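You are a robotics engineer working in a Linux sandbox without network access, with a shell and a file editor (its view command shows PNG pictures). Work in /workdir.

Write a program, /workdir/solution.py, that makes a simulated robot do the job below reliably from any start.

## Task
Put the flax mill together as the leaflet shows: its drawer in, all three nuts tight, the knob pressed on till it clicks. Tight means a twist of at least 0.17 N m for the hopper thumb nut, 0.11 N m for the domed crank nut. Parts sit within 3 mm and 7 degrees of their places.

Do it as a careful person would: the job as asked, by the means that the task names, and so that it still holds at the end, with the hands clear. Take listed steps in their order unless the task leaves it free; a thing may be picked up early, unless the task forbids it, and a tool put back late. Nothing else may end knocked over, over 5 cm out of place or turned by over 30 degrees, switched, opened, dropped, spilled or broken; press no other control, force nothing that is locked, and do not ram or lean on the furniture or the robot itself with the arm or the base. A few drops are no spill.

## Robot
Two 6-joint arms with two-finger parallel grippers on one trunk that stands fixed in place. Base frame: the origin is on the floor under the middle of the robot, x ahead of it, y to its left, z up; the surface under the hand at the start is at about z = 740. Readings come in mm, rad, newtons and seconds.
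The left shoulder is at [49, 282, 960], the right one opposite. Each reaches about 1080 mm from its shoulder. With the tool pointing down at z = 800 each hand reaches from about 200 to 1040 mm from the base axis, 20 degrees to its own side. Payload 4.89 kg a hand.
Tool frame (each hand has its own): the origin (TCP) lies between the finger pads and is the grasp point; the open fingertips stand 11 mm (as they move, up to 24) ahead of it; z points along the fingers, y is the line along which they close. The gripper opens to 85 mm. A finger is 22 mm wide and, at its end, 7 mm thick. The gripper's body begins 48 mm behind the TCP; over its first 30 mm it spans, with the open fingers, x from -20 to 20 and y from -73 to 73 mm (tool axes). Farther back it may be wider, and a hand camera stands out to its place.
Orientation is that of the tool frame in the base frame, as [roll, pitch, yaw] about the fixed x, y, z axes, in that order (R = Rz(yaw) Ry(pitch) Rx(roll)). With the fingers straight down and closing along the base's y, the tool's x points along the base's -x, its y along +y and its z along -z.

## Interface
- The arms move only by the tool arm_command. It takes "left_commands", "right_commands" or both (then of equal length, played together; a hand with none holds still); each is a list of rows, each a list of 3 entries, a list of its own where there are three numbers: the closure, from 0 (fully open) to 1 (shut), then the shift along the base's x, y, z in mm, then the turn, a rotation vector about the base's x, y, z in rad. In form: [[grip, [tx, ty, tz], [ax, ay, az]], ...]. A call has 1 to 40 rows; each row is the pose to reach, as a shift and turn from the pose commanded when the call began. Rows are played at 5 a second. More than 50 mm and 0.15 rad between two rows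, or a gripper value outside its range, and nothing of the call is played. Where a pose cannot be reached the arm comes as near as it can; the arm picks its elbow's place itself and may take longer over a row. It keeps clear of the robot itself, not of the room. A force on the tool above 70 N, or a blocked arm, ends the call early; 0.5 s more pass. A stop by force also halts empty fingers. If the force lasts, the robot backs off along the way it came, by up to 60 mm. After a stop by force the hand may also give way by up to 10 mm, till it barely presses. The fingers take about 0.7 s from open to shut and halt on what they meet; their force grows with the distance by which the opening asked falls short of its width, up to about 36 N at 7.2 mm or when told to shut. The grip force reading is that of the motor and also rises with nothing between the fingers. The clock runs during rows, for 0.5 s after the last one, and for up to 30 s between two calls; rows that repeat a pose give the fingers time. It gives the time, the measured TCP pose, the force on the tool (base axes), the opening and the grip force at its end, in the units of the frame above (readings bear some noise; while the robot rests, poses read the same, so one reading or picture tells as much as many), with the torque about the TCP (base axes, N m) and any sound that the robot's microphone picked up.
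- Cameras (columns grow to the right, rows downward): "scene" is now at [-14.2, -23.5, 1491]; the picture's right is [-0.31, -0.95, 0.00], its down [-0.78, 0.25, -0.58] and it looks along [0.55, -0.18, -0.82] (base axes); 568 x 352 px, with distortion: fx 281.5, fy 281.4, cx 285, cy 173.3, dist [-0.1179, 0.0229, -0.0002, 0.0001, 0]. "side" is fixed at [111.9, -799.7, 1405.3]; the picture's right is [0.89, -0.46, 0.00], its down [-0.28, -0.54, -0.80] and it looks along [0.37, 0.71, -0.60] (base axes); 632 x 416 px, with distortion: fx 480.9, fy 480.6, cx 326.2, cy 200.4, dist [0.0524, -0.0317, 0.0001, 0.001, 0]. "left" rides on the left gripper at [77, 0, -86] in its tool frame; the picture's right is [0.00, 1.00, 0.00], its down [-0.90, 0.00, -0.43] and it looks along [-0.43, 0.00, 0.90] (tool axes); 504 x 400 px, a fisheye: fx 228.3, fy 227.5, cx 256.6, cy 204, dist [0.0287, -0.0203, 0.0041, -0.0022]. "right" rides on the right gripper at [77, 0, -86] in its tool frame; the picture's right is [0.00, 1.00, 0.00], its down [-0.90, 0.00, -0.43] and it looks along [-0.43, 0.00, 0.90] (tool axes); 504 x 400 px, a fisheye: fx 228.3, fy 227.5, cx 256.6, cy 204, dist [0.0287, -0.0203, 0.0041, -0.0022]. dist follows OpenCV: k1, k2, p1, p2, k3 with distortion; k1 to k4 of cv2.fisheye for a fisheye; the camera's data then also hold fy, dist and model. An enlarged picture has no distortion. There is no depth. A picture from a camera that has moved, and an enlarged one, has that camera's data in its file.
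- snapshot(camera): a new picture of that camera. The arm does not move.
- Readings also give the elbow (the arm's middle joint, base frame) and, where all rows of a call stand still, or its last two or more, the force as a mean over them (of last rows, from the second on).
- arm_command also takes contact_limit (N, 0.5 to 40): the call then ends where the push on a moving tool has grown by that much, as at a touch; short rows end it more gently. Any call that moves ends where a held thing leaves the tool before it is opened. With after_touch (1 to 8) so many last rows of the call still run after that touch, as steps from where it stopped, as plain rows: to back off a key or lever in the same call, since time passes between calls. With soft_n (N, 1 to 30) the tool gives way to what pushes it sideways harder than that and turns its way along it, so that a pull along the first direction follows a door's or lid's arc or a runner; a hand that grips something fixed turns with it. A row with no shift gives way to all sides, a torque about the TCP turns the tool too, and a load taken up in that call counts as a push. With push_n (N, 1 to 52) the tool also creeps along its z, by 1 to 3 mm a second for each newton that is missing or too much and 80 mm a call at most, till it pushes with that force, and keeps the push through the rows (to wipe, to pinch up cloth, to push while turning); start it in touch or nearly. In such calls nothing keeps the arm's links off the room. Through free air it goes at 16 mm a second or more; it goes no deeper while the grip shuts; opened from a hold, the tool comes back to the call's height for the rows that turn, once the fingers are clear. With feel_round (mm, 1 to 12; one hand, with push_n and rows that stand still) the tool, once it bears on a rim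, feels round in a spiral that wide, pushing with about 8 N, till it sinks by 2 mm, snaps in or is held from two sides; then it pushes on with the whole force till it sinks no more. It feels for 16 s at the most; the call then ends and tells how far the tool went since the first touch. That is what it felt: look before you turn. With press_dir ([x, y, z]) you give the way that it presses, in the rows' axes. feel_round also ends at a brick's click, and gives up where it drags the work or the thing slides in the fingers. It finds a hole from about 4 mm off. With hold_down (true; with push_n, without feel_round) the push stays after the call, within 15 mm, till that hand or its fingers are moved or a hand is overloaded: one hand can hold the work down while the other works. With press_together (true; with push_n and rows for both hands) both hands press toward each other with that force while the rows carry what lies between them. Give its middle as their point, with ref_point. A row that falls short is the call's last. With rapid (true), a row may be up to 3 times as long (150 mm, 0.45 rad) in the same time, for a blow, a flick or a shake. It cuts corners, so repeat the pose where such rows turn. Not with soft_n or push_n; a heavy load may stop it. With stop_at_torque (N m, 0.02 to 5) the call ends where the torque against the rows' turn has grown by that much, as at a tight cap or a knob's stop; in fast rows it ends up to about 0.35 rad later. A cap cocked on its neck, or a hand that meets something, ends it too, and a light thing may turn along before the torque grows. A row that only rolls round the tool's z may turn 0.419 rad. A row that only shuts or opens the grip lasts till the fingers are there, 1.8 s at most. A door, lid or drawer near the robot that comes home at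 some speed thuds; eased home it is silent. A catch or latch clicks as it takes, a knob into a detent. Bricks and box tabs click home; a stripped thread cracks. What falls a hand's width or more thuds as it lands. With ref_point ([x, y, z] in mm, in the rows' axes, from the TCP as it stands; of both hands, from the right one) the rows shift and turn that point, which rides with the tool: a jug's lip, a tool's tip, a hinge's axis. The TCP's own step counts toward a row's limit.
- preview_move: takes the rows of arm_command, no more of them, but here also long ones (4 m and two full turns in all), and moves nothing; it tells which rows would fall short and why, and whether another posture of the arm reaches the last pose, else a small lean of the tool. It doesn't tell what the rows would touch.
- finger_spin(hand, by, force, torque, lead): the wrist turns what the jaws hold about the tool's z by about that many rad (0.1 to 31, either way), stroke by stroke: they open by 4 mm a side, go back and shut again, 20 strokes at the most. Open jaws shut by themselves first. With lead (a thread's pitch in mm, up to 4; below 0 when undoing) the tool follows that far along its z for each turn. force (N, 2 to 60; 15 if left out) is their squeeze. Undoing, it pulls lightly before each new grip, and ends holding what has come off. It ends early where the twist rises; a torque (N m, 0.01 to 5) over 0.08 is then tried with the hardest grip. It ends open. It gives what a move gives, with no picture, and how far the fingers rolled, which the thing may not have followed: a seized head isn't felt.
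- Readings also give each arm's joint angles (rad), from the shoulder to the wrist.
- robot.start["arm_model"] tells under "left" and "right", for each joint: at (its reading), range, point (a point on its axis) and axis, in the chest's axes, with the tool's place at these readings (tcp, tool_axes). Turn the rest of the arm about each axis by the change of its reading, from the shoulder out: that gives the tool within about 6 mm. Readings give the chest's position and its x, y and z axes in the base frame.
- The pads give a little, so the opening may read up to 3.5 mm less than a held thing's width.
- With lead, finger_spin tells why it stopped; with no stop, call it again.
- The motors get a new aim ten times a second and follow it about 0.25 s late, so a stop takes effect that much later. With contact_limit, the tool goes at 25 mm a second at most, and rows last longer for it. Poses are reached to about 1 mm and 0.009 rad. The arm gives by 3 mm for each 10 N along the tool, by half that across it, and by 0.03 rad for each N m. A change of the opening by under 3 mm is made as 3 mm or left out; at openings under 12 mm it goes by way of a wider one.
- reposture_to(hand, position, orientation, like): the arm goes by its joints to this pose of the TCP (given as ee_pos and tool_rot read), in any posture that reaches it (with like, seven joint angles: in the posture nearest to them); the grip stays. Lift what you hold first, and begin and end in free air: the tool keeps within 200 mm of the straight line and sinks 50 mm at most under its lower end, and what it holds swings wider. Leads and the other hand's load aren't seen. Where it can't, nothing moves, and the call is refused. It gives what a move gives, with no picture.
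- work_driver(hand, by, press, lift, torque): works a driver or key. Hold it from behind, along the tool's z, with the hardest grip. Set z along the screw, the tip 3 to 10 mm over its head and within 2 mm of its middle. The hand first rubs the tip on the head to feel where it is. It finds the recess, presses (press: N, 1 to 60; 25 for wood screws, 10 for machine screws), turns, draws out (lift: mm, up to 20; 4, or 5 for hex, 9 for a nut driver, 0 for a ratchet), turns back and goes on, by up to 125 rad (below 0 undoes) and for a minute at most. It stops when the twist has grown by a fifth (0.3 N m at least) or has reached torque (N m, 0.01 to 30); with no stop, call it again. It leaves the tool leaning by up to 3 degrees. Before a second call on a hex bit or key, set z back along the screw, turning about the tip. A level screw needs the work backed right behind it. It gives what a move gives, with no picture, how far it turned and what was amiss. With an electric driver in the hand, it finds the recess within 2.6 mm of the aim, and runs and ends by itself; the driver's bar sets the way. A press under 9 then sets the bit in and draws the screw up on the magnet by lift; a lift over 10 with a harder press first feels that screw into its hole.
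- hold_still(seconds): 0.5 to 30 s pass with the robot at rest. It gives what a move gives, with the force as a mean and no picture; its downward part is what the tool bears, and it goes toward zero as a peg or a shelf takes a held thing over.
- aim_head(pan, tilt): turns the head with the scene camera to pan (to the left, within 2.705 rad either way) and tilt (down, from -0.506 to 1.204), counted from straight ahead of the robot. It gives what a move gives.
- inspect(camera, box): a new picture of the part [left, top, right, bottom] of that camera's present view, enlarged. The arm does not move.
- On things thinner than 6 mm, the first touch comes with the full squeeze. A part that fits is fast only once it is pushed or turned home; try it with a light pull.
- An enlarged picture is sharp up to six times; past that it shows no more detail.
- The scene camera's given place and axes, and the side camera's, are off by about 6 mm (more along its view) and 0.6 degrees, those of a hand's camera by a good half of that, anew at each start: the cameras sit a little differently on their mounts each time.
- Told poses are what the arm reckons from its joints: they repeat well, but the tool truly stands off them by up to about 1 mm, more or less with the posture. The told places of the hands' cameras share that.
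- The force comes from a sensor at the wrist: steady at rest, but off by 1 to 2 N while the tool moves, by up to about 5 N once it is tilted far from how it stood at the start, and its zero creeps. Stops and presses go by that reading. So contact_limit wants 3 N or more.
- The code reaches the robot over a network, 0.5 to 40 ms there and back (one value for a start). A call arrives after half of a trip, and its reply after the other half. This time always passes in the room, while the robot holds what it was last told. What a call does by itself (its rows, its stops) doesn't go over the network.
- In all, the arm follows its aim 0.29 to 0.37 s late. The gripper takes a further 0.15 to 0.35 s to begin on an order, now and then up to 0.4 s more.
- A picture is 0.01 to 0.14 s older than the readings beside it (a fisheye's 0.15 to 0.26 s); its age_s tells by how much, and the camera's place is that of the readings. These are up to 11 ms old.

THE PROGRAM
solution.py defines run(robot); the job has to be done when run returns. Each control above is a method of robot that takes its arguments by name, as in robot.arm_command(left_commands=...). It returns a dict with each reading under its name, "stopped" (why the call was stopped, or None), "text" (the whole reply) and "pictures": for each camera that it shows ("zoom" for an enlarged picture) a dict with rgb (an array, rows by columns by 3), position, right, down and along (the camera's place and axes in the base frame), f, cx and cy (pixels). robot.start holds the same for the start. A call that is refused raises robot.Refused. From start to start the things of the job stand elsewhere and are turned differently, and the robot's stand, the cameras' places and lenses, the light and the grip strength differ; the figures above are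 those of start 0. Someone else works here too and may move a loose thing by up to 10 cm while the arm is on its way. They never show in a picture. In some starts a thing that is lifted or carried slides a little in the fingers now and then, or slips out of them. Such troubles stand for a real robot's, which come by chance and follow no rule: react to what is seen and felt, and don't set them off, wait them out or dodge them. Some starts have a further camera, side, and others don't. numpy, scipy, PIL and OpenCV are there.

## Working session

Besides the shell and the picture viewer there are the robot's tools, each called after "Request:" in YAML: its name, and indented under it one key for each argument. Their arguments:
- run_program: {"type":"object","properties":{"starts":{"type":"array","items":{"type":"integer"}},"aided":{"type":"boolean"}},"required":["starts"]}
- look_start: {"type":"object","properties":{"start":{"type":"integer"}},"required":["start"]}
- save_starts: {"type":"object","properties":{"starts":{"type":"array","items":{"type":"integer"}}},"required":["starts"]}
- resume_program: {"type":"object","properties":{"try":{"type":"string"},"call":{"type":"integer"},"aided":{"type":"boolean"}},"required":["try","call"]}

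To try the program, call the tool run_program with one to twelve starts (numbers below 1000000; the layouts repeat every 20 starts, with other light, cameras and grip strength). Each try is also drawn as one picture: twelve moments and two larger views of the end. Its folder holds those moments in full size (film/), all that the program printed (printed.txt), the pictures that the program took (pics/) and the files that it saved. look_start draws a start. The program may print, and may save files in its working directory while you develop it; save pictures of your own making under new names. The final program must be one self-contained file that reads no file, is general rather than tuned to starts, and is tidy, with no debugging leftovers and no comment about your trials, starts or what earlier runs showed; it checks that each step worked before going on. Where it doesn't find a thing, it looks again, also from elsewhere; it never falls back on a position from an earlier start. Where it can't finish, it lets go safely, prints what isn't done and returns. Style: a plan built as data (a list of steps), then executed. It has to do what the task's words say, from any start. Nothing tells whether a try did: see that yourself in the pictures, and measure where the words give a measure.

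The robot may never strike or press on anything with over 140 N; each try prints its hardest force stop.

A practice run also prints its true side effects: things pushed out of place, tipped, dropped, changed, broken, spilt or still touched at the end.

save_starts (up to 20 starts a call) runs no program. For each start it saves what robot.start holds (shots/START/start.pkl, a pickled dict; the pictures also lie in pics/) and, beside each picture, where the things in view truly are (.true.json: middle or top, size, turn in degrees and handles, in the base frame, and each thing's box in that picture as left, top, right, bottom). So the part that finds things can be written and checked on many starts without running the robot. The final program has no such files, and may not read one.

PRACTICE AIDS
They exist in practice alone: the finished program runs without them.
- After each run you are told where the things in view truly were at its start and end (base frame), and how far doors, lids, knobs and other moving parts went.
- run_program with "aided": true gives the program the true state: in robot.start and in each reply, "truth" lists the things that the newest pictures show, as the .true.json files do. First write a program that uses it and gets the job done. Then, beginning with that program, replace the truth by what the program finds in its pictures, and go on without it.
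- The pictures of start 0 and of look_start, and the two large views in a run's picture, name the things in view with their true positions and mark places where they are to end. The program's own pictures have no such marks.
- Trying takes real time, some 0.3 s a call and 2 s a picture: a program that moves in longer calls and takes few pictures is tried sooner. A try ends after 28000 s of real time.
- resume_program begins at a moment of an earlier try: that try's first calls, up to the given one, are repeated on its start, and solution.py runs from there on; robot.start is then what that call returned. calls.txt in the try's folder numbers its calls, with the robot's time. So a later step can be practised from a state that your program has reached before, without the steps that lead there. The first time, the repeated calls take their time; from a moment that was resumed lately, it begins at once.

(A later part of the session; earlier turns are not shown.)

View /workdir/pics/o.png

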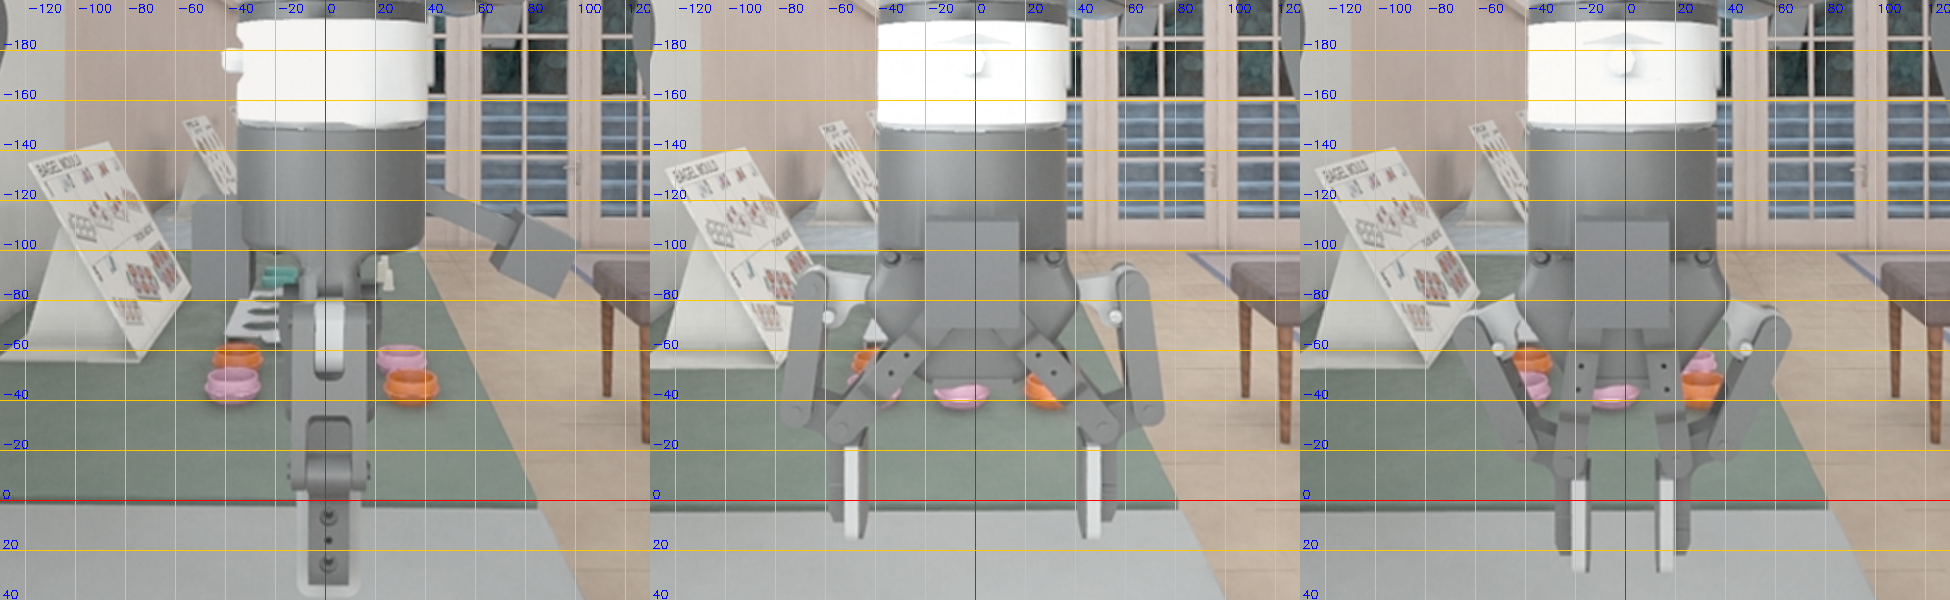

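```bash
cd /workdir; ls; ls dev runs; cat dev/base.py; cat dev/shapes.py
```

```text
dev
pics
runs
shots
solution.py
start0
tools_show.py
dev:
base.py
e1.py
e2.py
e3.py
layouts.py
m1.py
m2.py
m3.py
m4.py
m5.py
m6.pkl
m6.py
m7.py
m8.pkl
m8.py
m9.py
meas.py
mont.py
pm.py
shapes.py

runs:
002_start1
003_start1
004_start3
005_start3
import numpy as np, cv2, json, time, pickle
from scipy.spatial.transform import Rotation as Rot
from PIL import Image
def down(yaw):
    c,s=np.cos(yaw),np.sin(yaw)
    return np.array([[-c,-s,0],[-s,c,0],[0,0,-1.0]])
class Arm:
    def __init__(s,robot,side):
        s.r=robot; s.side=side; s.grip=0.0; s.take(robot.start); s.sync()
    def take(s,r):
        s.last=r
        s.p=np.array(r[s.side+'_ee_pos'],float); s.R=Rot.from_euler('xyz',r[s.side+'_tool_rot']).as_matrix()
        s.q=np.array(r[s.side+'_joint angles']); s.open=r[s.side+'_opening']; s.F=np.array(r[s.side+'_ft_force']); s.T=np.array(r[s.side+'_torque'])
    def sync(s): s.cp=s.p.copy(); s.cR=s.R.copy()
    def move(s,p=None,R=None,grip=None,step=45,rstep=0.14,hold=0,**kw):
        p=s.cp if p is None else np.array(p,float); R=s.cR if R is None else R
        g=s.grip if grip is None else grip
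        d=p-s.cp; w=Rot.from_matrix(R@s.cR.T).as_rotvec()
        n=max(1,int(np.ceil(max(np.linalg.norm(d)/step,np.linalg.norm(w)/rstep))))
        rows=[[g,list(d*(i+1)/n),list(w*(i+1)/n)] for i in range(n)]
        rows+= [rows[-1]]*hold
        r=s.r.arm_command(**{s.side+'_commands':rows},**kw)
        s.take(r); s.grip=g
        if r['stopped'] or kw: s.sync()
        else: s.cp=p.copy(); s.cR=R.copy()
        return r
def project(pic,P):
    P=np.atleast_2d(P)-pic['position']
    x,y,z=P@pic['right'],P@pic['down'],P@pic['along']
    fy=pic.get('fy',pic['f'])
    if pic.get('model')=='fisheye':
        r=np.hypot(x,y); th=np.arctan2(r,z); k=pic['dist']
        td=th*(1+k[0]*th**2+k[1]*th**4+k[2]*th**6+k[3]*th**8)
        a,b=td*x/np.maximum(r,1e-9),td*y/np.maximum(r,1e-9)
    else:
        a,b=x/z,y/z
        if 'dist' in pic:
            k=pic['dist']; r2=a*a+b*b; m=1+k[0]*r2+k[1]*r2*r2+k[4]*r2**3
            a,b=a*m+2*k[2]*a*b+k[3]*(r2+2*a*a),b*m+k[2]*(r2+2*b*b)+2*k[3]*a*b
    return np.stack([pic['f']*a+pic['cx'],fy*b+pic['cy']],1)
CAM=np.array([77,0,-86.]); ALONG=np.array([-0.43,0,0.903])
def zoom(robot,cam,box,name=None):
    r=robot.inspect(camera=cam,box=[int(round(b)) for b in box]); z=r['pictures']['zoom']
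    if name:
        Image.fromarray(z['rgb']).save(name+'.png')
        pickle.dump({'pic':z,'read':{k:v for k,v in r.items() if k!='pictures'}},open(name+'.pkl','wb'))
    return z
import numpy as np
import cv2
from scipy.spatial.transform import Rotation


def pose(xyz=(0, 0, 0), yaw=0.0, rot=None):
    """A 4 x 4 pose from a place and either a turn about z or a rotation matrix."""
    out = np.eye(4)
    c, s = np.cos(yaw), np.sin(yaw)
    out[:3, :3] = [[c, -s, 0], [s, c, 0], [0, 0, 1]] if rot is None else rot
    out[:3, 3] = xyz
    return out


def turn(x=0.0, y=0.0, z=0.0):
    return pose(rot=Rotation.from_rotvec([x, y, z]).as_matrix())


def apply(frame, points):
    return np.asarray(points, float) @ frame[:3, :3].T + frame[:3, 3]


def unit(v):
    return v / (np.linalg.norm(v, axis=-1, keepdims=True) + 1e-12)


inv = np.linalg.inv


class Lathe:
    """A solid of revolution, given by its (radius, height) corners from the bottom up.

    A corner with a third entry is rounded: it shows only where it is the outline."""

    def __init__(self, colour, corners, frame=np.eye(4), hollow=False):
        self.colour, self.frame, self.back, self.hollow = colour, frame, inv(frame), hollow
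        self.r, self.z = np.array([c[:2] for c in corners], float).T
        self.sharp = [len(c) == 2 for c in corners]

    def contains(self, points):
        p = apply(self.back, points)
        return np.hypot(p[..., 0], p[..., 1]) <= np.interp(p[..., 2], self.z, self.r, -1, -1)

    def edges(self):
        """Rows of point, tangent and the normals of the two faces that meet there."""
        dr, dz = np.diff(np.r_[0, self.r, 0]), np.diff(np.r_[self.z[0], self.z, self.z[-1]])
        rows, sharp = [], []
        for k, (r, z) in enumerate(zip(self.r, self.z)):
            a = np.linspace(0, 2 * np.pi, 4 * int(4.5 + r * 0.7), endpoint=False) + 0.03
            c, s, o = np.cos(a), np.sin(a), np.ones(len(a))
            faces = [np.c_[dz[j] * c, dz[j] * s, -dr[j] * o] for j in (k, k + 1)]
            rows.append(np.stack([np.c_[r * c, r * s, z * o], np.c_[-s, c, 0 * o]] + faces, 1))
            sharp += [self.sharp[k]] * len(a)
        return np.vstack(rows), np.array(sharp)

    def outline(self, eye):
        """Rows of point and tangent where the sides turn away from an eye."""
        e = apply(self.back, eye)
        rho, phi = max(np.hypot(e[0], e[1]), 1e-6), np.arctan2(e[1], e[0])
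        rows = [np.zeros((0, 2, 3))]
        for r0, z0, r1, z1 in zip(self.r, self.z, self.r[1:], self.z[1:]):
            dr, dz = r1 - r0, z1 - z0
            c = (dz * r0 - dr * (z0 - e[2])) / (max(dz, 1e-6) * rho)
            if abs(c) < 1 and dz > 1.45 and not self.hollow:
                n = int(np.hypot(dr, dz) / 1.47) + 1
                t = (np.arange(n)[:, None] + 0.5) / n
                for a in (phi + np.arccos(c), phi - np.arccos(c)):
                    step = np.array([dr * np.cos(a), dr * np.sin(a), dz])
                    foot = np.array([r0 * np.cos(a), r0 * np.sin(a), z0])
                    rows.append(np.stack([foot + t * step, 0 * t + unit(step)], 1))
        return np.vstack(rows)


class Block:
    """A box, given by its spans along x, y and z."""

    def __init__(self, colour, x, y, z, frame=np.eye(4), hollow=False):
        self.colour, self.frame, self.back, self.hollow = colour, frame, inv(frame), hollow
        self.low, self.high = np.array([x, y, z], float).T

    def contains(self, points):
        p = apply(self.back, points)
        return np.all((p >= self.low) & (p <= self.high), axis=-1)

    def edges(self):
        rows, size, axis = [], self.high - self.low, np.eye(3)
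        for k in range(3):
            n = int(np.sqrt(size[k] * 5.1)) + 1
            for a, b in ((0, 0), (0, 1), (1, 0), (1, 1)):
                t = np.outer((np.arange(n) + 1.0) / (n + 1), axis[k]) + a * axis[k - 1] + b * axis[k - 2]
                others = axis[k], axis[k - 1] * (a - 0.5), axis[k - 2] * (b - 0.5)
                rows.append(np.stack([self.low + t * size] + [0 * t + v for v in others], 1))
        rows = np.vstack(rows)
        return rows, np.ones(len(rows), bool)

    def outline(self, eye):
        return np.zeros((0, 2, 3))


def carried(frame, rows):
    """Rows of a point and some directions, moved by a pose."""
    rows = rows @ frame[:3, :3].T
    rows[:, 0] += frame[:3, 3]
    return rows


class Shape:
    """Solids added to, or hollowed out of, each other in the order given."""

    def __init__(self, *solids):
        self.solids = solids
        edges = [s.edges() for s in solids]
        rows = np.vstack([carried(s.frame, e[0]) for s, e in zip(solids, edges)])
        sharp = np.concatenate([e[1] for e in edges])
        u = unit(np.cross(rows[:, 1], [0.31, 0.47, 0.83]))
        a = np.arange(16)[:, None, None] * np.pi / 8
        around = self.contains(rows[:, 0] + 0.15 * (np.cos(a) * u + np.sin(a) * np.cross(rows[:, 1], u))).sum(0)
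        real = (around > 0) & (around < 16) & (~sharp | (np.abs(around - 8) > 1))
        self.allrows, self.real, self.allsharp = rows, real, sharp
        self.rows, self.sharp = rows[real], sharp[real]

    def contains(self, points):
        inside = np.zeros(points.shape[:-1], bool)
        for s in self.solids:
            inside = inside & ~s.contains(points) if s.hollow else inside | s.contains(points)
        return inside

    def edges(self, eye):
        """Rows of point and tangent of the edges that would show to an eye, hidden or not."""
        facing = np.einsum('nk,nfk->nf', eye - self.rows[:, 0], self.rows[:, 2:]) > 0
        shown = self.sharp | (facing[:, 0] != facing[:, 1])
        return np.vstack([self.rows[shown, :2]] + [carried(s.frame, s.outline(eye)) for s in self.solids])


RAY = np.r_[0.9, 1.6, np.arange(2.5, 12, 1.5), np.arange(12, 40, 2.5), np.arange(40, 130, 4.0)]


def visible(points, eye, things):
    """Which of the points an eye sees past the (shape, pose) pairs."""
    probes = points[:, None] + (0.03 * unit(eye - points)[:, None] * 0 + RAY[:, None] * unit(eye - points)[:, None])
    seen = np.ones(len(points), bool)
    for shape, frame in things:
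        seen[seen] = ~shape.contains(apply(inv(frame), probes[seen])).any(1)
    return seen
```

```bash
cd /workdir; cat dev/meas.py; cat dev/pm.py; cat dev/layouts.py; cat dev/mont.py; cat dev/e3.py
```

```text
import sys; sys.path.insert(0,'/workdir/dev')
from shapes import *
import pickle,json
from scipy import ndimage
from layouts import layout
np.set_printoptions(precision=3,suppress=True,linewidth=160)
NOM=pose([76.7,0,-86.7],rot=Rotation.from_euler('xyz',[-0.445,0,np.pi/2]).as_matrix())
def load(run,name):
    d=pickle.load(open(f'/workdir/runs/{run}/{name}.pkl','rb')); z=d['pic']
    R=Rotation.from_matrix(np.stack([z['right'],z['down'],z['along']],1)).as_matrix()
    d['cam']=pose(z['position'],rot=R); d['name']=name
    if 'p' in d: d['tool']=pose(d['p'],rot=d['R'])
    d['img']=cv2.GaussianBlur(np.log(z['rgb'].astype(np.float32)+15),(0,0),1.0)
    return d
def proj(d,cam,P):
    q=apply(inv(cam),P); z=d['pic']
    return q[:,:2]/q[:,2:]*z['f']+[z['cx'],z['cy']]
def delta(v): return pose(v[:3],rot=Rotation.from_rotvec(np.array(v[3:])/100).as_matrix())
def search(d,uv,n,rng):
    t=np.arange(-rng-1,rng+1.01,0.5)
    xy=(uv[:,None]+t[None,:,None]*n[:,None]).astype(np.float32)
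    pr=cv2.remap(d['img'],xy[...,0],xy[...,1],cv2.INTER_CUBIC,borderMode=cv2.BORDER_REPLICATE)
    g=np.linalg.norm(pr[:,2:]-pr[:,:-2],axis=2); t=t[1:-1]
    pk=(g[:,1:-1]>g[:,:-2])&(g[:,1:-1]>=g[:,2:])
    s=g[:,1:-1]/(g[:,1:-1]+0.04)*pk*np.exp(-0.5*(t[1:-1]/(rng*0.6))**2)
    j=s.argmax(1)+1; i=np.arange(len(uv))
    a,b,c=g[i,j-1],g[i,j],g[i,j+1]
    off=t[j]+0.25*(a-c)/np.minimum(a-2*b+c,-1e-9)
    w=(s.max(1)>0)*np.clip((b-0.008)/(b+0.04),0,1)
    h,wd=d['img'].shape[:2]
    w*=(uv[:,0]>rng)&(uv[:,0]<wd-rng)&(uv[:,1]>rng)&(uv[:,1]<h-rng)
    return np.clip(off,-rng-1,rng+1),w
def bundle(views,build,x0,prior,rngs,verbose=True):
    """build(x)-> list of (shape,pose,cam) per view"""
    x=np.array(x0,float); prior=np.array(prior,float); x0=x.copy()
    for rng in rngs:
        B=build(x); data=[]
        for d,(sh,F,cam) in zip(views,B):
            P,T,vis=alledges(sh,F,cam)
            vis[vis]=visible(P[vis],cam[:3,3],[(sh,F)])
            uv=proj(d,cam,P); t=proj(d,cam,P+0.1*T)-uv; t/=np.linalg.norm(t,axis=1,keepdims=True)+1e-12
            n=np.c_[-t[:,1],t[:,0]]
            sc=np.linalg.norm(P.mean(0)-cam[:3,3])/d['pic']['f']
            off,w=search(d,uv,n,max(2,np.ceil(rng/sc))); w=w*vis
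            data.append((uv,n,off,w,sc))
        J=[]
        for k in range(len(x)):
            col=[]
            for eps in (1e-3,-1e-3,None):
                if eps is None: col=[np.zeros(len(u[0])) for u in data]; print('no derivative',k); break
                y=x.copy(); y[k]+=eps; col=[]
                try:
                    for d,(sh,F,cam),(uv,n,off,w,sc) in zip(views,build(y),data):
                        P,T,_=alledges(sh,F,cam)
                        col.append(((proj(d,cam,P)-uv)*n).sum(1)/eps)
                    if max(np.abs(c).max() for c in col)<500: break
                except ValueError: pass
            J.append(np.concatenate(col))
        J=np.array(J).T; off=np.concatenate([u[2] for u in data]); w=np.concatenate([u[3] for u in data]); sc=np.concatenate([u[2]*0+u[4] for u in data])
        dx=np.zeros(len(x))
        for it in range(6):
            r=off-J@dx; s=np.maximum(rng*0.3/sc,0.5); ww=w/(1+(r/s)**2)**2/np.maximum(s,1)
            A=J.T@(J*ww[:,None])+np.diag(1/prior**2); dx=np.linalg.solve(A,J.T@(ww*off)+(x0-x)/prior**2)
        x+=dx
    if verbose:
        k=0
        for d,u in zip(views,data):
            n=len(u[2]); rr=r[k:k+n]; ww_=ww[k:k+n]; k+=n
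            print(d['name'],'rms px %.2f'%np.sqrt((ww_*rr**2).sum()/max(ww_.sum(),1e-9)),'inl %.0f'%ww_.sum(), 'mm/px %.3f'%u[4])
    return x,np.sqrt(np.diag(np.linalg.inv(A)))
def overlay(views,B,out,cols=3,S=1.3):
    ims=[]
    for d,(sh,F,cam) in zip(views,B):
        im=cv2.resize((255*(d['pic']['rgb'][...,::-1]/255.)**0.7).astype(np.uint8),None,fx=S,fy=S,interpolation=cv2.INTER_CUBIC)
        P,T,v=alledges(sh,F,cam); v&=visible(P,cam[:3,3],[(sh,F)])
        for u in proj(d,cam,P[v]): cv2.circle(im,tuple(int(k) for k in np.round(((u+0.5)*S-0.5)*16)),14,(0,0,255),-1,cv2.LINE_AA,4)
        ims.append(im)
    while len(ims)%cols: ims.append(ims[0]*0)
    cv2.imwrite(out,np.vstack([np.hstack(ims[i:i+cols]) for i in range(0,len(ims),cols)]))

def alledges(sh,F,cam):
    eye=apply(inv(F),cam[:3,3]); rows=sh.allrows
    facing=np.einsum('nk,nfk->nf',eye-rows[:,0],rows[:,2:])>0
    m=sh.real&(sh.allsharp|(facing[:,0]!=facing[:,1]))
    R=carried(F,np.vstack([rows[:,:2]]+[carried(s.frame,s.outline(eye)) for s in sh.solids]))
    return R[:,0],R[:,1],np.r_[m,np.ones(len(R)-len(m),bool)]
def responses(d,blur):
    im=cv2.GaussianBlur(d['img'],(0,0),blur)
    gx,gy=cv2.Sobel(im,-1,1,0)/8,cv2.Sobel(im,-1,0,1)/8
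    xx,xy,yy=(gx*gx).sum(2),(gx*gy).sum(2),(gy*gy).sum(2)
    a=np.arange(12)*np.pi/12
    g=np.sqrt(np.maximum([xx*np.cos(t)**2+2*xy*np.cos(t)*np.sin(t)+yy*np.sin(t)**2 for t in a],0)).astype(np.float32)
    top=cv2.dilate(np.sqrt(xx+yy),np.ones((5,5)))+0.02
    return np.maximum(g-np.roll(g,6,0),0)/top
def coarse(d,sh,F,cam,reach):
    P,T,vis=alledges(sh,F,cam); vis&=visible(P,cam[:3,3],[(sh,F)]); P,T=P[vis],T[vis]
    uv=proj(d,cam,P); t=proj(d,cam,P+0.1*T)-uv; o=np.round(np.arctan2(t[:,0],-t[:,1])*12/np.pi).astype(int)%12
    sc=np.linalg.norm(P.mean(0)-cam[:3,3])/d['pic']['f']; w=int(reach/sc)
    R=np.pad(responses(d,1.0),((0,0),(w,w),(w,w))); S=np.zeros((2*w+1,2*w+1))
    for (u,v),k in zip(np.round(uv).astype(int),o):
        if 0<=u<504 and 0<=v<504: S+=R[k,v:v+2*w+1,u:u+2*w+1]
    j,i=np.unravel_index(S.argmax(),S.shape)
    return -(i-w)*sc,-(j-w)*sc,S.max()/len(uv)
from meas import *
from functools import lru_cache
class D(dict): __getattr__=dict.__getitem__
def body(p):
    H=p.H
    S=[Block('wood',(-82,82),(-p.Y,p.Y),(0,H)),
       Lathe('wood',[(p.pr,H-p.dep,0),(p.pr,H-p.pc,0),(p.pr+p.pc,H),(p.pr+p.pc,H+1,0)],hollow=True),
       Block('wood',(-p.nw,p.nw),(-p.nl,p.nl),(H-p.dep,H),hollow=True),
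       Block('wood',(-p.sw,p.sw),(-p.Y,40),(p.s0,p.s1),hollow=True),
       Lathe('steel',[(p.pinr,H-p.dep-1,0),(p.pinr,p.pinh-1.4,0),(p.pint,p.pinh)])]
    for k in(-1,1):
        S.append(Lathe('steel',[(p.sr,H-1,0),(p.sr,p.top-1,0),(p.st,p.top)],pose([k*p.sx,0,0])))
        for m in(-1,1): S.append(Lathe('wood',[(p.hr,H-p.dep-8,0),(p.hr,H-p.dep)],pose([k*p.ho,m*p.ho,0]),hollow=True))
    sh=Shape(*S)
    P=sh.allrows[:,0]; outer=((abs(P[:,0])>82-.01)*1+(abs(P[:,1])>p.Y-.01)+(P[:,2]>H-.01)+(P[:,2]<.01))>=2
    sh.real&=~outer
    return sh
def bore(r,c,h,low=-1): return Lathe('x',[(r,low,0),(r,h-c),(r+c,h),(r+c,h+1,0)],hollow=True)
def cover(p): return Shape(Lathe('wood',[(p.R,0.5,0),(p.R,p.h-p.c),(p.R-p.c,p.h)]),bore(p.r,p.ci,p.h))
def ring(p): return Shape(Lathe('s',[(p.R,0.5,0),(p.R,p.h-p.c),(p.R-p.c,p.h)]),Block('s',(-p.w,p.w),(-p.l,p.l),(p.z0,p.lh)),Lathe('s',[(p.rb,-.01,0),(p.r,p.h),(p.r,p.h+1,0)],hollow=True))
def bush(p): return Shape(Lathe('b',[(p.rs,0.5,0),(p.rs,p.z1,0),(p.R,p.z1+.01),(p.R,p.h-p.c),(p.R-p.c,p.h)]),bore(p.r,p.ci,p.h))
def collar(p): return Shape(Lathe('b',[(p.R,0.8,0),(p.R,p.h-1,0),(p.rt,p.h)]),bore(p.r,p.ci,p.h))
def nut(p): return Shape(Lathe('b',[(p.rs,0.5,0),(p.rs,p.z1,0),(p.R,p.z1+.01),(p.R,p.h-1,0),(p.rt,p.h)]),bore(p.r,p.ci,p.h))
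def dome(p): return Shape(Lathe('b',[(p.rb,0.3,0),(p.rb,p.z0,0),(p.R,p.z0+.3,0),(p.R,p.z1,0),(p.r2,p.z2,0),(p.r3,p.h,0)]))
def knob(p): return Shape(Lathe('b',[(p.r0,p.z0,0),(p.r0,p.z1,0),(p.rn,p.z2,0),(p.r3,p.z3,0),(p.R,p.z4,0),(p.R,p.z5,0),(p.r6,p.z6,0),(p.rt,p.h,0)]))
def crank(p): return Shape(Lathe('g',[(p.R,0.3,0),(p.R,p.h)]),Lathe('g',[(p.r,0.3,0),(p.r,p.h)],pose([p.L,0,0])),
    Block('g',(0,p.L),(-p.w0,0),(0.3,p.h),frame=turn(z=p.a)),Block('g',(0,p.L),(0,p.w0),(0.3,p.h),frame=turn(z=-p.a)),
    Block('g',(-p.s,p.s),(-p.s,p.s),(0,p.h),hollow=True),Lathe('s',[(p.pr,p.h-1,0),(p.pr,p.top-1,0),(p.pt,p.top)],pose([p.L,0,0])))
def spindle(p): return Shape(Lathe('s',[(p.R,0.3,0),(p.R,2,0),(p.rc,p.zc),(p.r,p.zc+.01,0),(p.r,p.z1,0)]),Block('s',(-p.s,p.s),(-p.s,p.s),(p.z1-3,p.z2)),Lathe('s',[(p.tr,p.z2-1,0),(p.tr,p.h-1,0),(p.tt,p.h)]))
def hopper(p): return Shape(Lathe('g',[(p.R,0.3,0),(p.R,p.h-p.c),(p.R-p.c,p.h)]),Block('g',(-p.L,p.L),(-p.w,p.w),(0.3,p.t)),Lathe('g',[(p.r,-1,0),(p.r,p.h),(p.r,p.h+1,0)],hollow=True),
    Block('g',(-p.sw,p.sw),(-26,26),(p.h-8,p.sh)),Lathe('g',[(p.hr,p.h-12,0),(p.hr,p.hh-.7),(p.hr-.7,p.hh)]),bore(p.br,p.bc,p.hh,20),*[Lathe('g',[(p.wr,-1,0),(p.wr,p.t)],pose([k*p.sx,0,0]),True) for k in(-1,1)])
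def drawer(p): return Shape(Block('w',(-p.w,p.w),(0,p.L),(0.3,p.h)),Block('w',(-p.wi,p.wi),(p.y0,p.y1),(p.f,p.h),hollow=True),Block('r',(-p.W,p.W),(-p.t,0),(0.3,p.H)),
    Lathe('b',[(p.kr,p.t-1,0),(p.kr,p.k0,0),(p.kR,p.k0+.01),(p.kR,p.k1),(p.kt,p.k2)],pose([0,0,p.kz])@turn(x=np.pi/2)))
PM={'mill body':(body,dict(H=78,sx=66,pr=21.5,pc=1.7,nw=6,nl=28,dep=12,pinh=75.3,sw=28.8,s0=10,s1=47.6,hr=3.3,ho=9.3,top=98.5,Y=52,pinr=3.9,pint=2.6,sr=2.9,st=2.0),['body_'+i for i in 'abcdefg']),
'hopper cover':(cover,dict(R=28,c=1.1,r=11.2,ci=1.2,h=9),['cal%d'%i for i in range(8)]),
'burr ring':(ring,dict(R=21,h=22,c=.8,w=5,l=27.3,z0=.5,lh=11,rb=15,r=17.7),['burr_ring_'+i for i in 'ab']),
'flanged bush':(bush,dict(rs=6.8,z1=10,R=10.5,h=21,c=1,r=5.3,ci=.8),['flanged_bush_'+i for i in 'ab']),
'spacer collar':(collar,dict(R=13,h=11,rt=12.4,r=5.3,ci=1),['spacer_collar_'+i for i in 'abc']),
'hopper thumb nut':(nut,dict(rs=7,z1=4.5,R=10.8,h=14,rt=10.3,r=3.1,ci=.9),['hopper_thumb_nut_'+i for i in 'abc']),
'domed crank nut':(dome,dict(rb=8,z0=2,R=11.7,z1=12.5,r2=8,z2=16.5,r3=3,h=18),['domed_crank_nut_'+i for i in 'ab']),
'crank knob':(knob,dict(r0=9.5,z0=.8,z1=4,rn=7.5,z2=8,r3=10.5,z3=13,R=13.8,z4=18,z5=26,r6=10.5,z6=30.5,rt=5.5,h=32.6),['crank_knob_'+i for i in 'abc']),
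'mill crank':(crank,dict(R=10.2,h=8.5,r=8.7,L=72,w0=7,a=0.02,s=3.7,pr=3.2,top=25,pt=2.3),['mill_crank_'+i for i in 'ab']),
'burr spindle':(spindle,dict(R=13.3,rc=7,zc=21,r=5,z1=84,s=3.5,z2=92.5,tr=2.9,tt=2,h=104),['spin_'+i for i in 'abcd']),
'mill hopper':(hopper,dict(R=28,h=52,c=.8,L=78,w=12,t=5,r=25.2,sw=2,sh=51,hr=11,hh=52,br=7.3,bc=.8,wr=3.5,sx=66),['hop_'+i for i in 'abcd']),
'meal drawer':(drawer,dict(w=27.3,L=90,h=35,wi=23,y0=5,y1=85,f=4,W=33,t=10,H=42,kr=4.5,k0=18,kR=8.5,k1=26,kt=6,k2=29,kz=21),['drw_'+i for i in 'abcd'])}
OFF={'mill crank':(-35.3,0),'meal drawer':(0,-30)}
def truepose(t):
    F=pose(t['centre'][:2]+[740],np.radians(t['yaw']))@pose(list(OFF.get(t['name'],(0,0)))+[0]); return list(F[:3,3])+[t['yaw']]
import json,glob,pickle,sys
import numpy as np, cv2
def layout(s):
    th={}
    for f in sorted(glob.glob(f'/workdir/shots/{s}/pics/*.true.json')):
        for t in json.load(open(f))['things']:
            th[(t['name'],tuple(t['centre']))]=t
    return [th[k] for k in sorted(th)]
if __name__=='__main__':
    sizes={}
    im=np.full((4*400,5*400,3),255,np.uint8)
    for s in range(20):
        L=layout(s); sub=np.full((400,400,3),255,np.uint8)
        f=lambda p:(int(200-p[1]*0.38),int(395-(p[0]-100)*0.42*0.905))
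        for t in L:
            sizes.setdefault(t['name'],set()).add((tuple(t['size']),tuple(t['foot_top_z'])))
            a=np.radians(t['yaw']); R=np.array([[np.cos(a),-np.sin(a)],[np.sin(a),np.cos(a)]])
            c=np.array(t['centre'][:2]); h=np.array(t['size'][:2])/2
            P=[c+R@(h*np.array(k)) for k in[(1,1),(1,-1),(-1,-1),(-1,1)]]
            cv2.polylines(sub,[np.array([f(p) for p in P])],True,(0,0,0))
            cv2.putText(sub,t['name'].split()[-1][:4],f(c),0,0.35,(200,0,0))
            if t['name']=='mill body':
                P=[c+R@np.array(k) for k in[(34,-52),(34,-180),(-34,-180),(-34,-52)]]
                cv2.polylines(sub,[np.array([f(p) for p in P])],True,(0,0,255))
        cv2.putText(sub,str(s)+' n=%d'%len(L),(5,20),0,0.6,(0,0,0)); cv2.rectangle(sub,(0,0),(399,399),(128,128,128))
        im[(s//5)*400:(s//5+1)*400,(s%5)*400:(s%5+1)*400]=sub
    cv2.imwrite('/workdir/pics/layouts.png',im)
    for k,v in sizes.items(): print(k,v)
import sys
from PIL import Image, ImageDraw
out=sys.argv[1]; cols=int(sys.argv[2]); sc=float(sys.argv[3]); fs=sys.argv[4:]
ims=[Image.open(f).convert('RGB') for f in fs]
ims=[m.resize((int(m.size[0]*sc),int(m.size[1]*sc)),Image.LANCZOS) for m in ims]
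w=max(m.size[0] for m in ims); h=max(m.size[1] for m in ims)
im=Image.new('RGB',(cols*w,((len(ims)+cols-1)//cols)*h))
for i,m in enumerate(ims):
    ImageDraw.Draw(m).text((4,2),'/'.join(fs[i].split('/')[-1:]),fill=(255,255,0))
    im.paste(m,((i%cols)*w,(i//cols)*h))
im.save(out)
np.set_printoptions(precision=2,suppress=True,linewidth=150)
def extra(r): return [l for l in r['text'].split('\n') if not l.startswith(('left_','right_','chest','head','clock','left j','right j'))]
def run(robot):
    L,R=Arm(robot,'left'),Arm(robot,'right')
    def err(A,p,Rm,tag):
        print(tag,'t=%.1f'%A.last['clock'],A.p-p,Rot.from_matrix(A.R@Rm.T).as_rotvec()*1000,A.F,A.last['stopped'],extra(A.last))
    P=np.array([480,-470,830.]); Rm=down(0)
    R.move(P,Rm); err(R,P,Rm,'arrive')
    robot.hold_still(seconds=0.5); R.take(robot.hold_still(seconds=0.5)); err(R,P,Rm,'rest')
    for i in range(3):
        R.sync(); R.move(P,Rm); err(R,P,Rm,'corr')
    for d in ([0,0,-10],[0,0,-10],[0,0,-10],[0,0,10],[.3,0,0],[.3,0,0],[.3,0,0],[-.3,0,0],[-.3,0,0],[-.3,0,0],[0,.3,0],[0,.3,0],[0,-.3,0],[0,-.3,0],[0,0,-10]):
        P=P+d; R.move(R.cp+d); err(R,P,Rm,str(d))
    for g in (0,0.25,0.5,0.7,0.85,1.0):
        R.move([480,-470,772],Rm,grip=g,hold=4)
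        r=R.move([480,-470,745],contact_limit=4); print('touch',g,R.open,R.p,R.F,r['stopped'],r['clock'],extra(r))
        r=robot.hold_still(seconds=0.5); R.take(r); print('   ',R.p,r['right_mean force'])
    R.move([480,-470,900],grip=0)
    r=robot.preview_move(right_commands=[[0,[0,0,0],[0,0,3.0]],[0,[-200,300,0],[0,0,3.0]]]); print(r['text'],r.keys())
    r=robot.preview_move(right_commands=[[0,[0,0,0],[0,0,1.0]]]); print(r['text'],r.keys())
    R.move([480,-200,950]); R.move([480,-200,950],down(0.0))
    r=robot.finger_spin(hand='right',by=3,force=15,lead=1); R.take(r); print(r['text'])
    R.sync(); R.move([480,-200,950],down(0))
    # gripper seen by the other hand, looking level
    for yaw,g in ((0,0),(np.pi/2,0),(np.pi/2,0.7)):
        R.move([480,-200,950],down(yaw),grip=g,hold=4)
        Rm=down(-np.pi/2)@Rot.from_euler('y',-0.9).as_matrix(); al=Rm@ALONG
        p=np.array([480,-200,1030])-al*380-Rm@CAM
        L.move(p,Rm); print(L.p,p)
        z=zoom(robot,'left',[256.6-100,204-80,256.6+100,204+80],'grip_%.1f_%.1f'%(yaw,g))
        pickle.dump({'pic':z,'p':L.p,'R':L.R,'op':R.p,'oR':R.R,'open':R.open},open('grip_%.1f_%.1f.pkl'%(yaw,g),'wb'))
```

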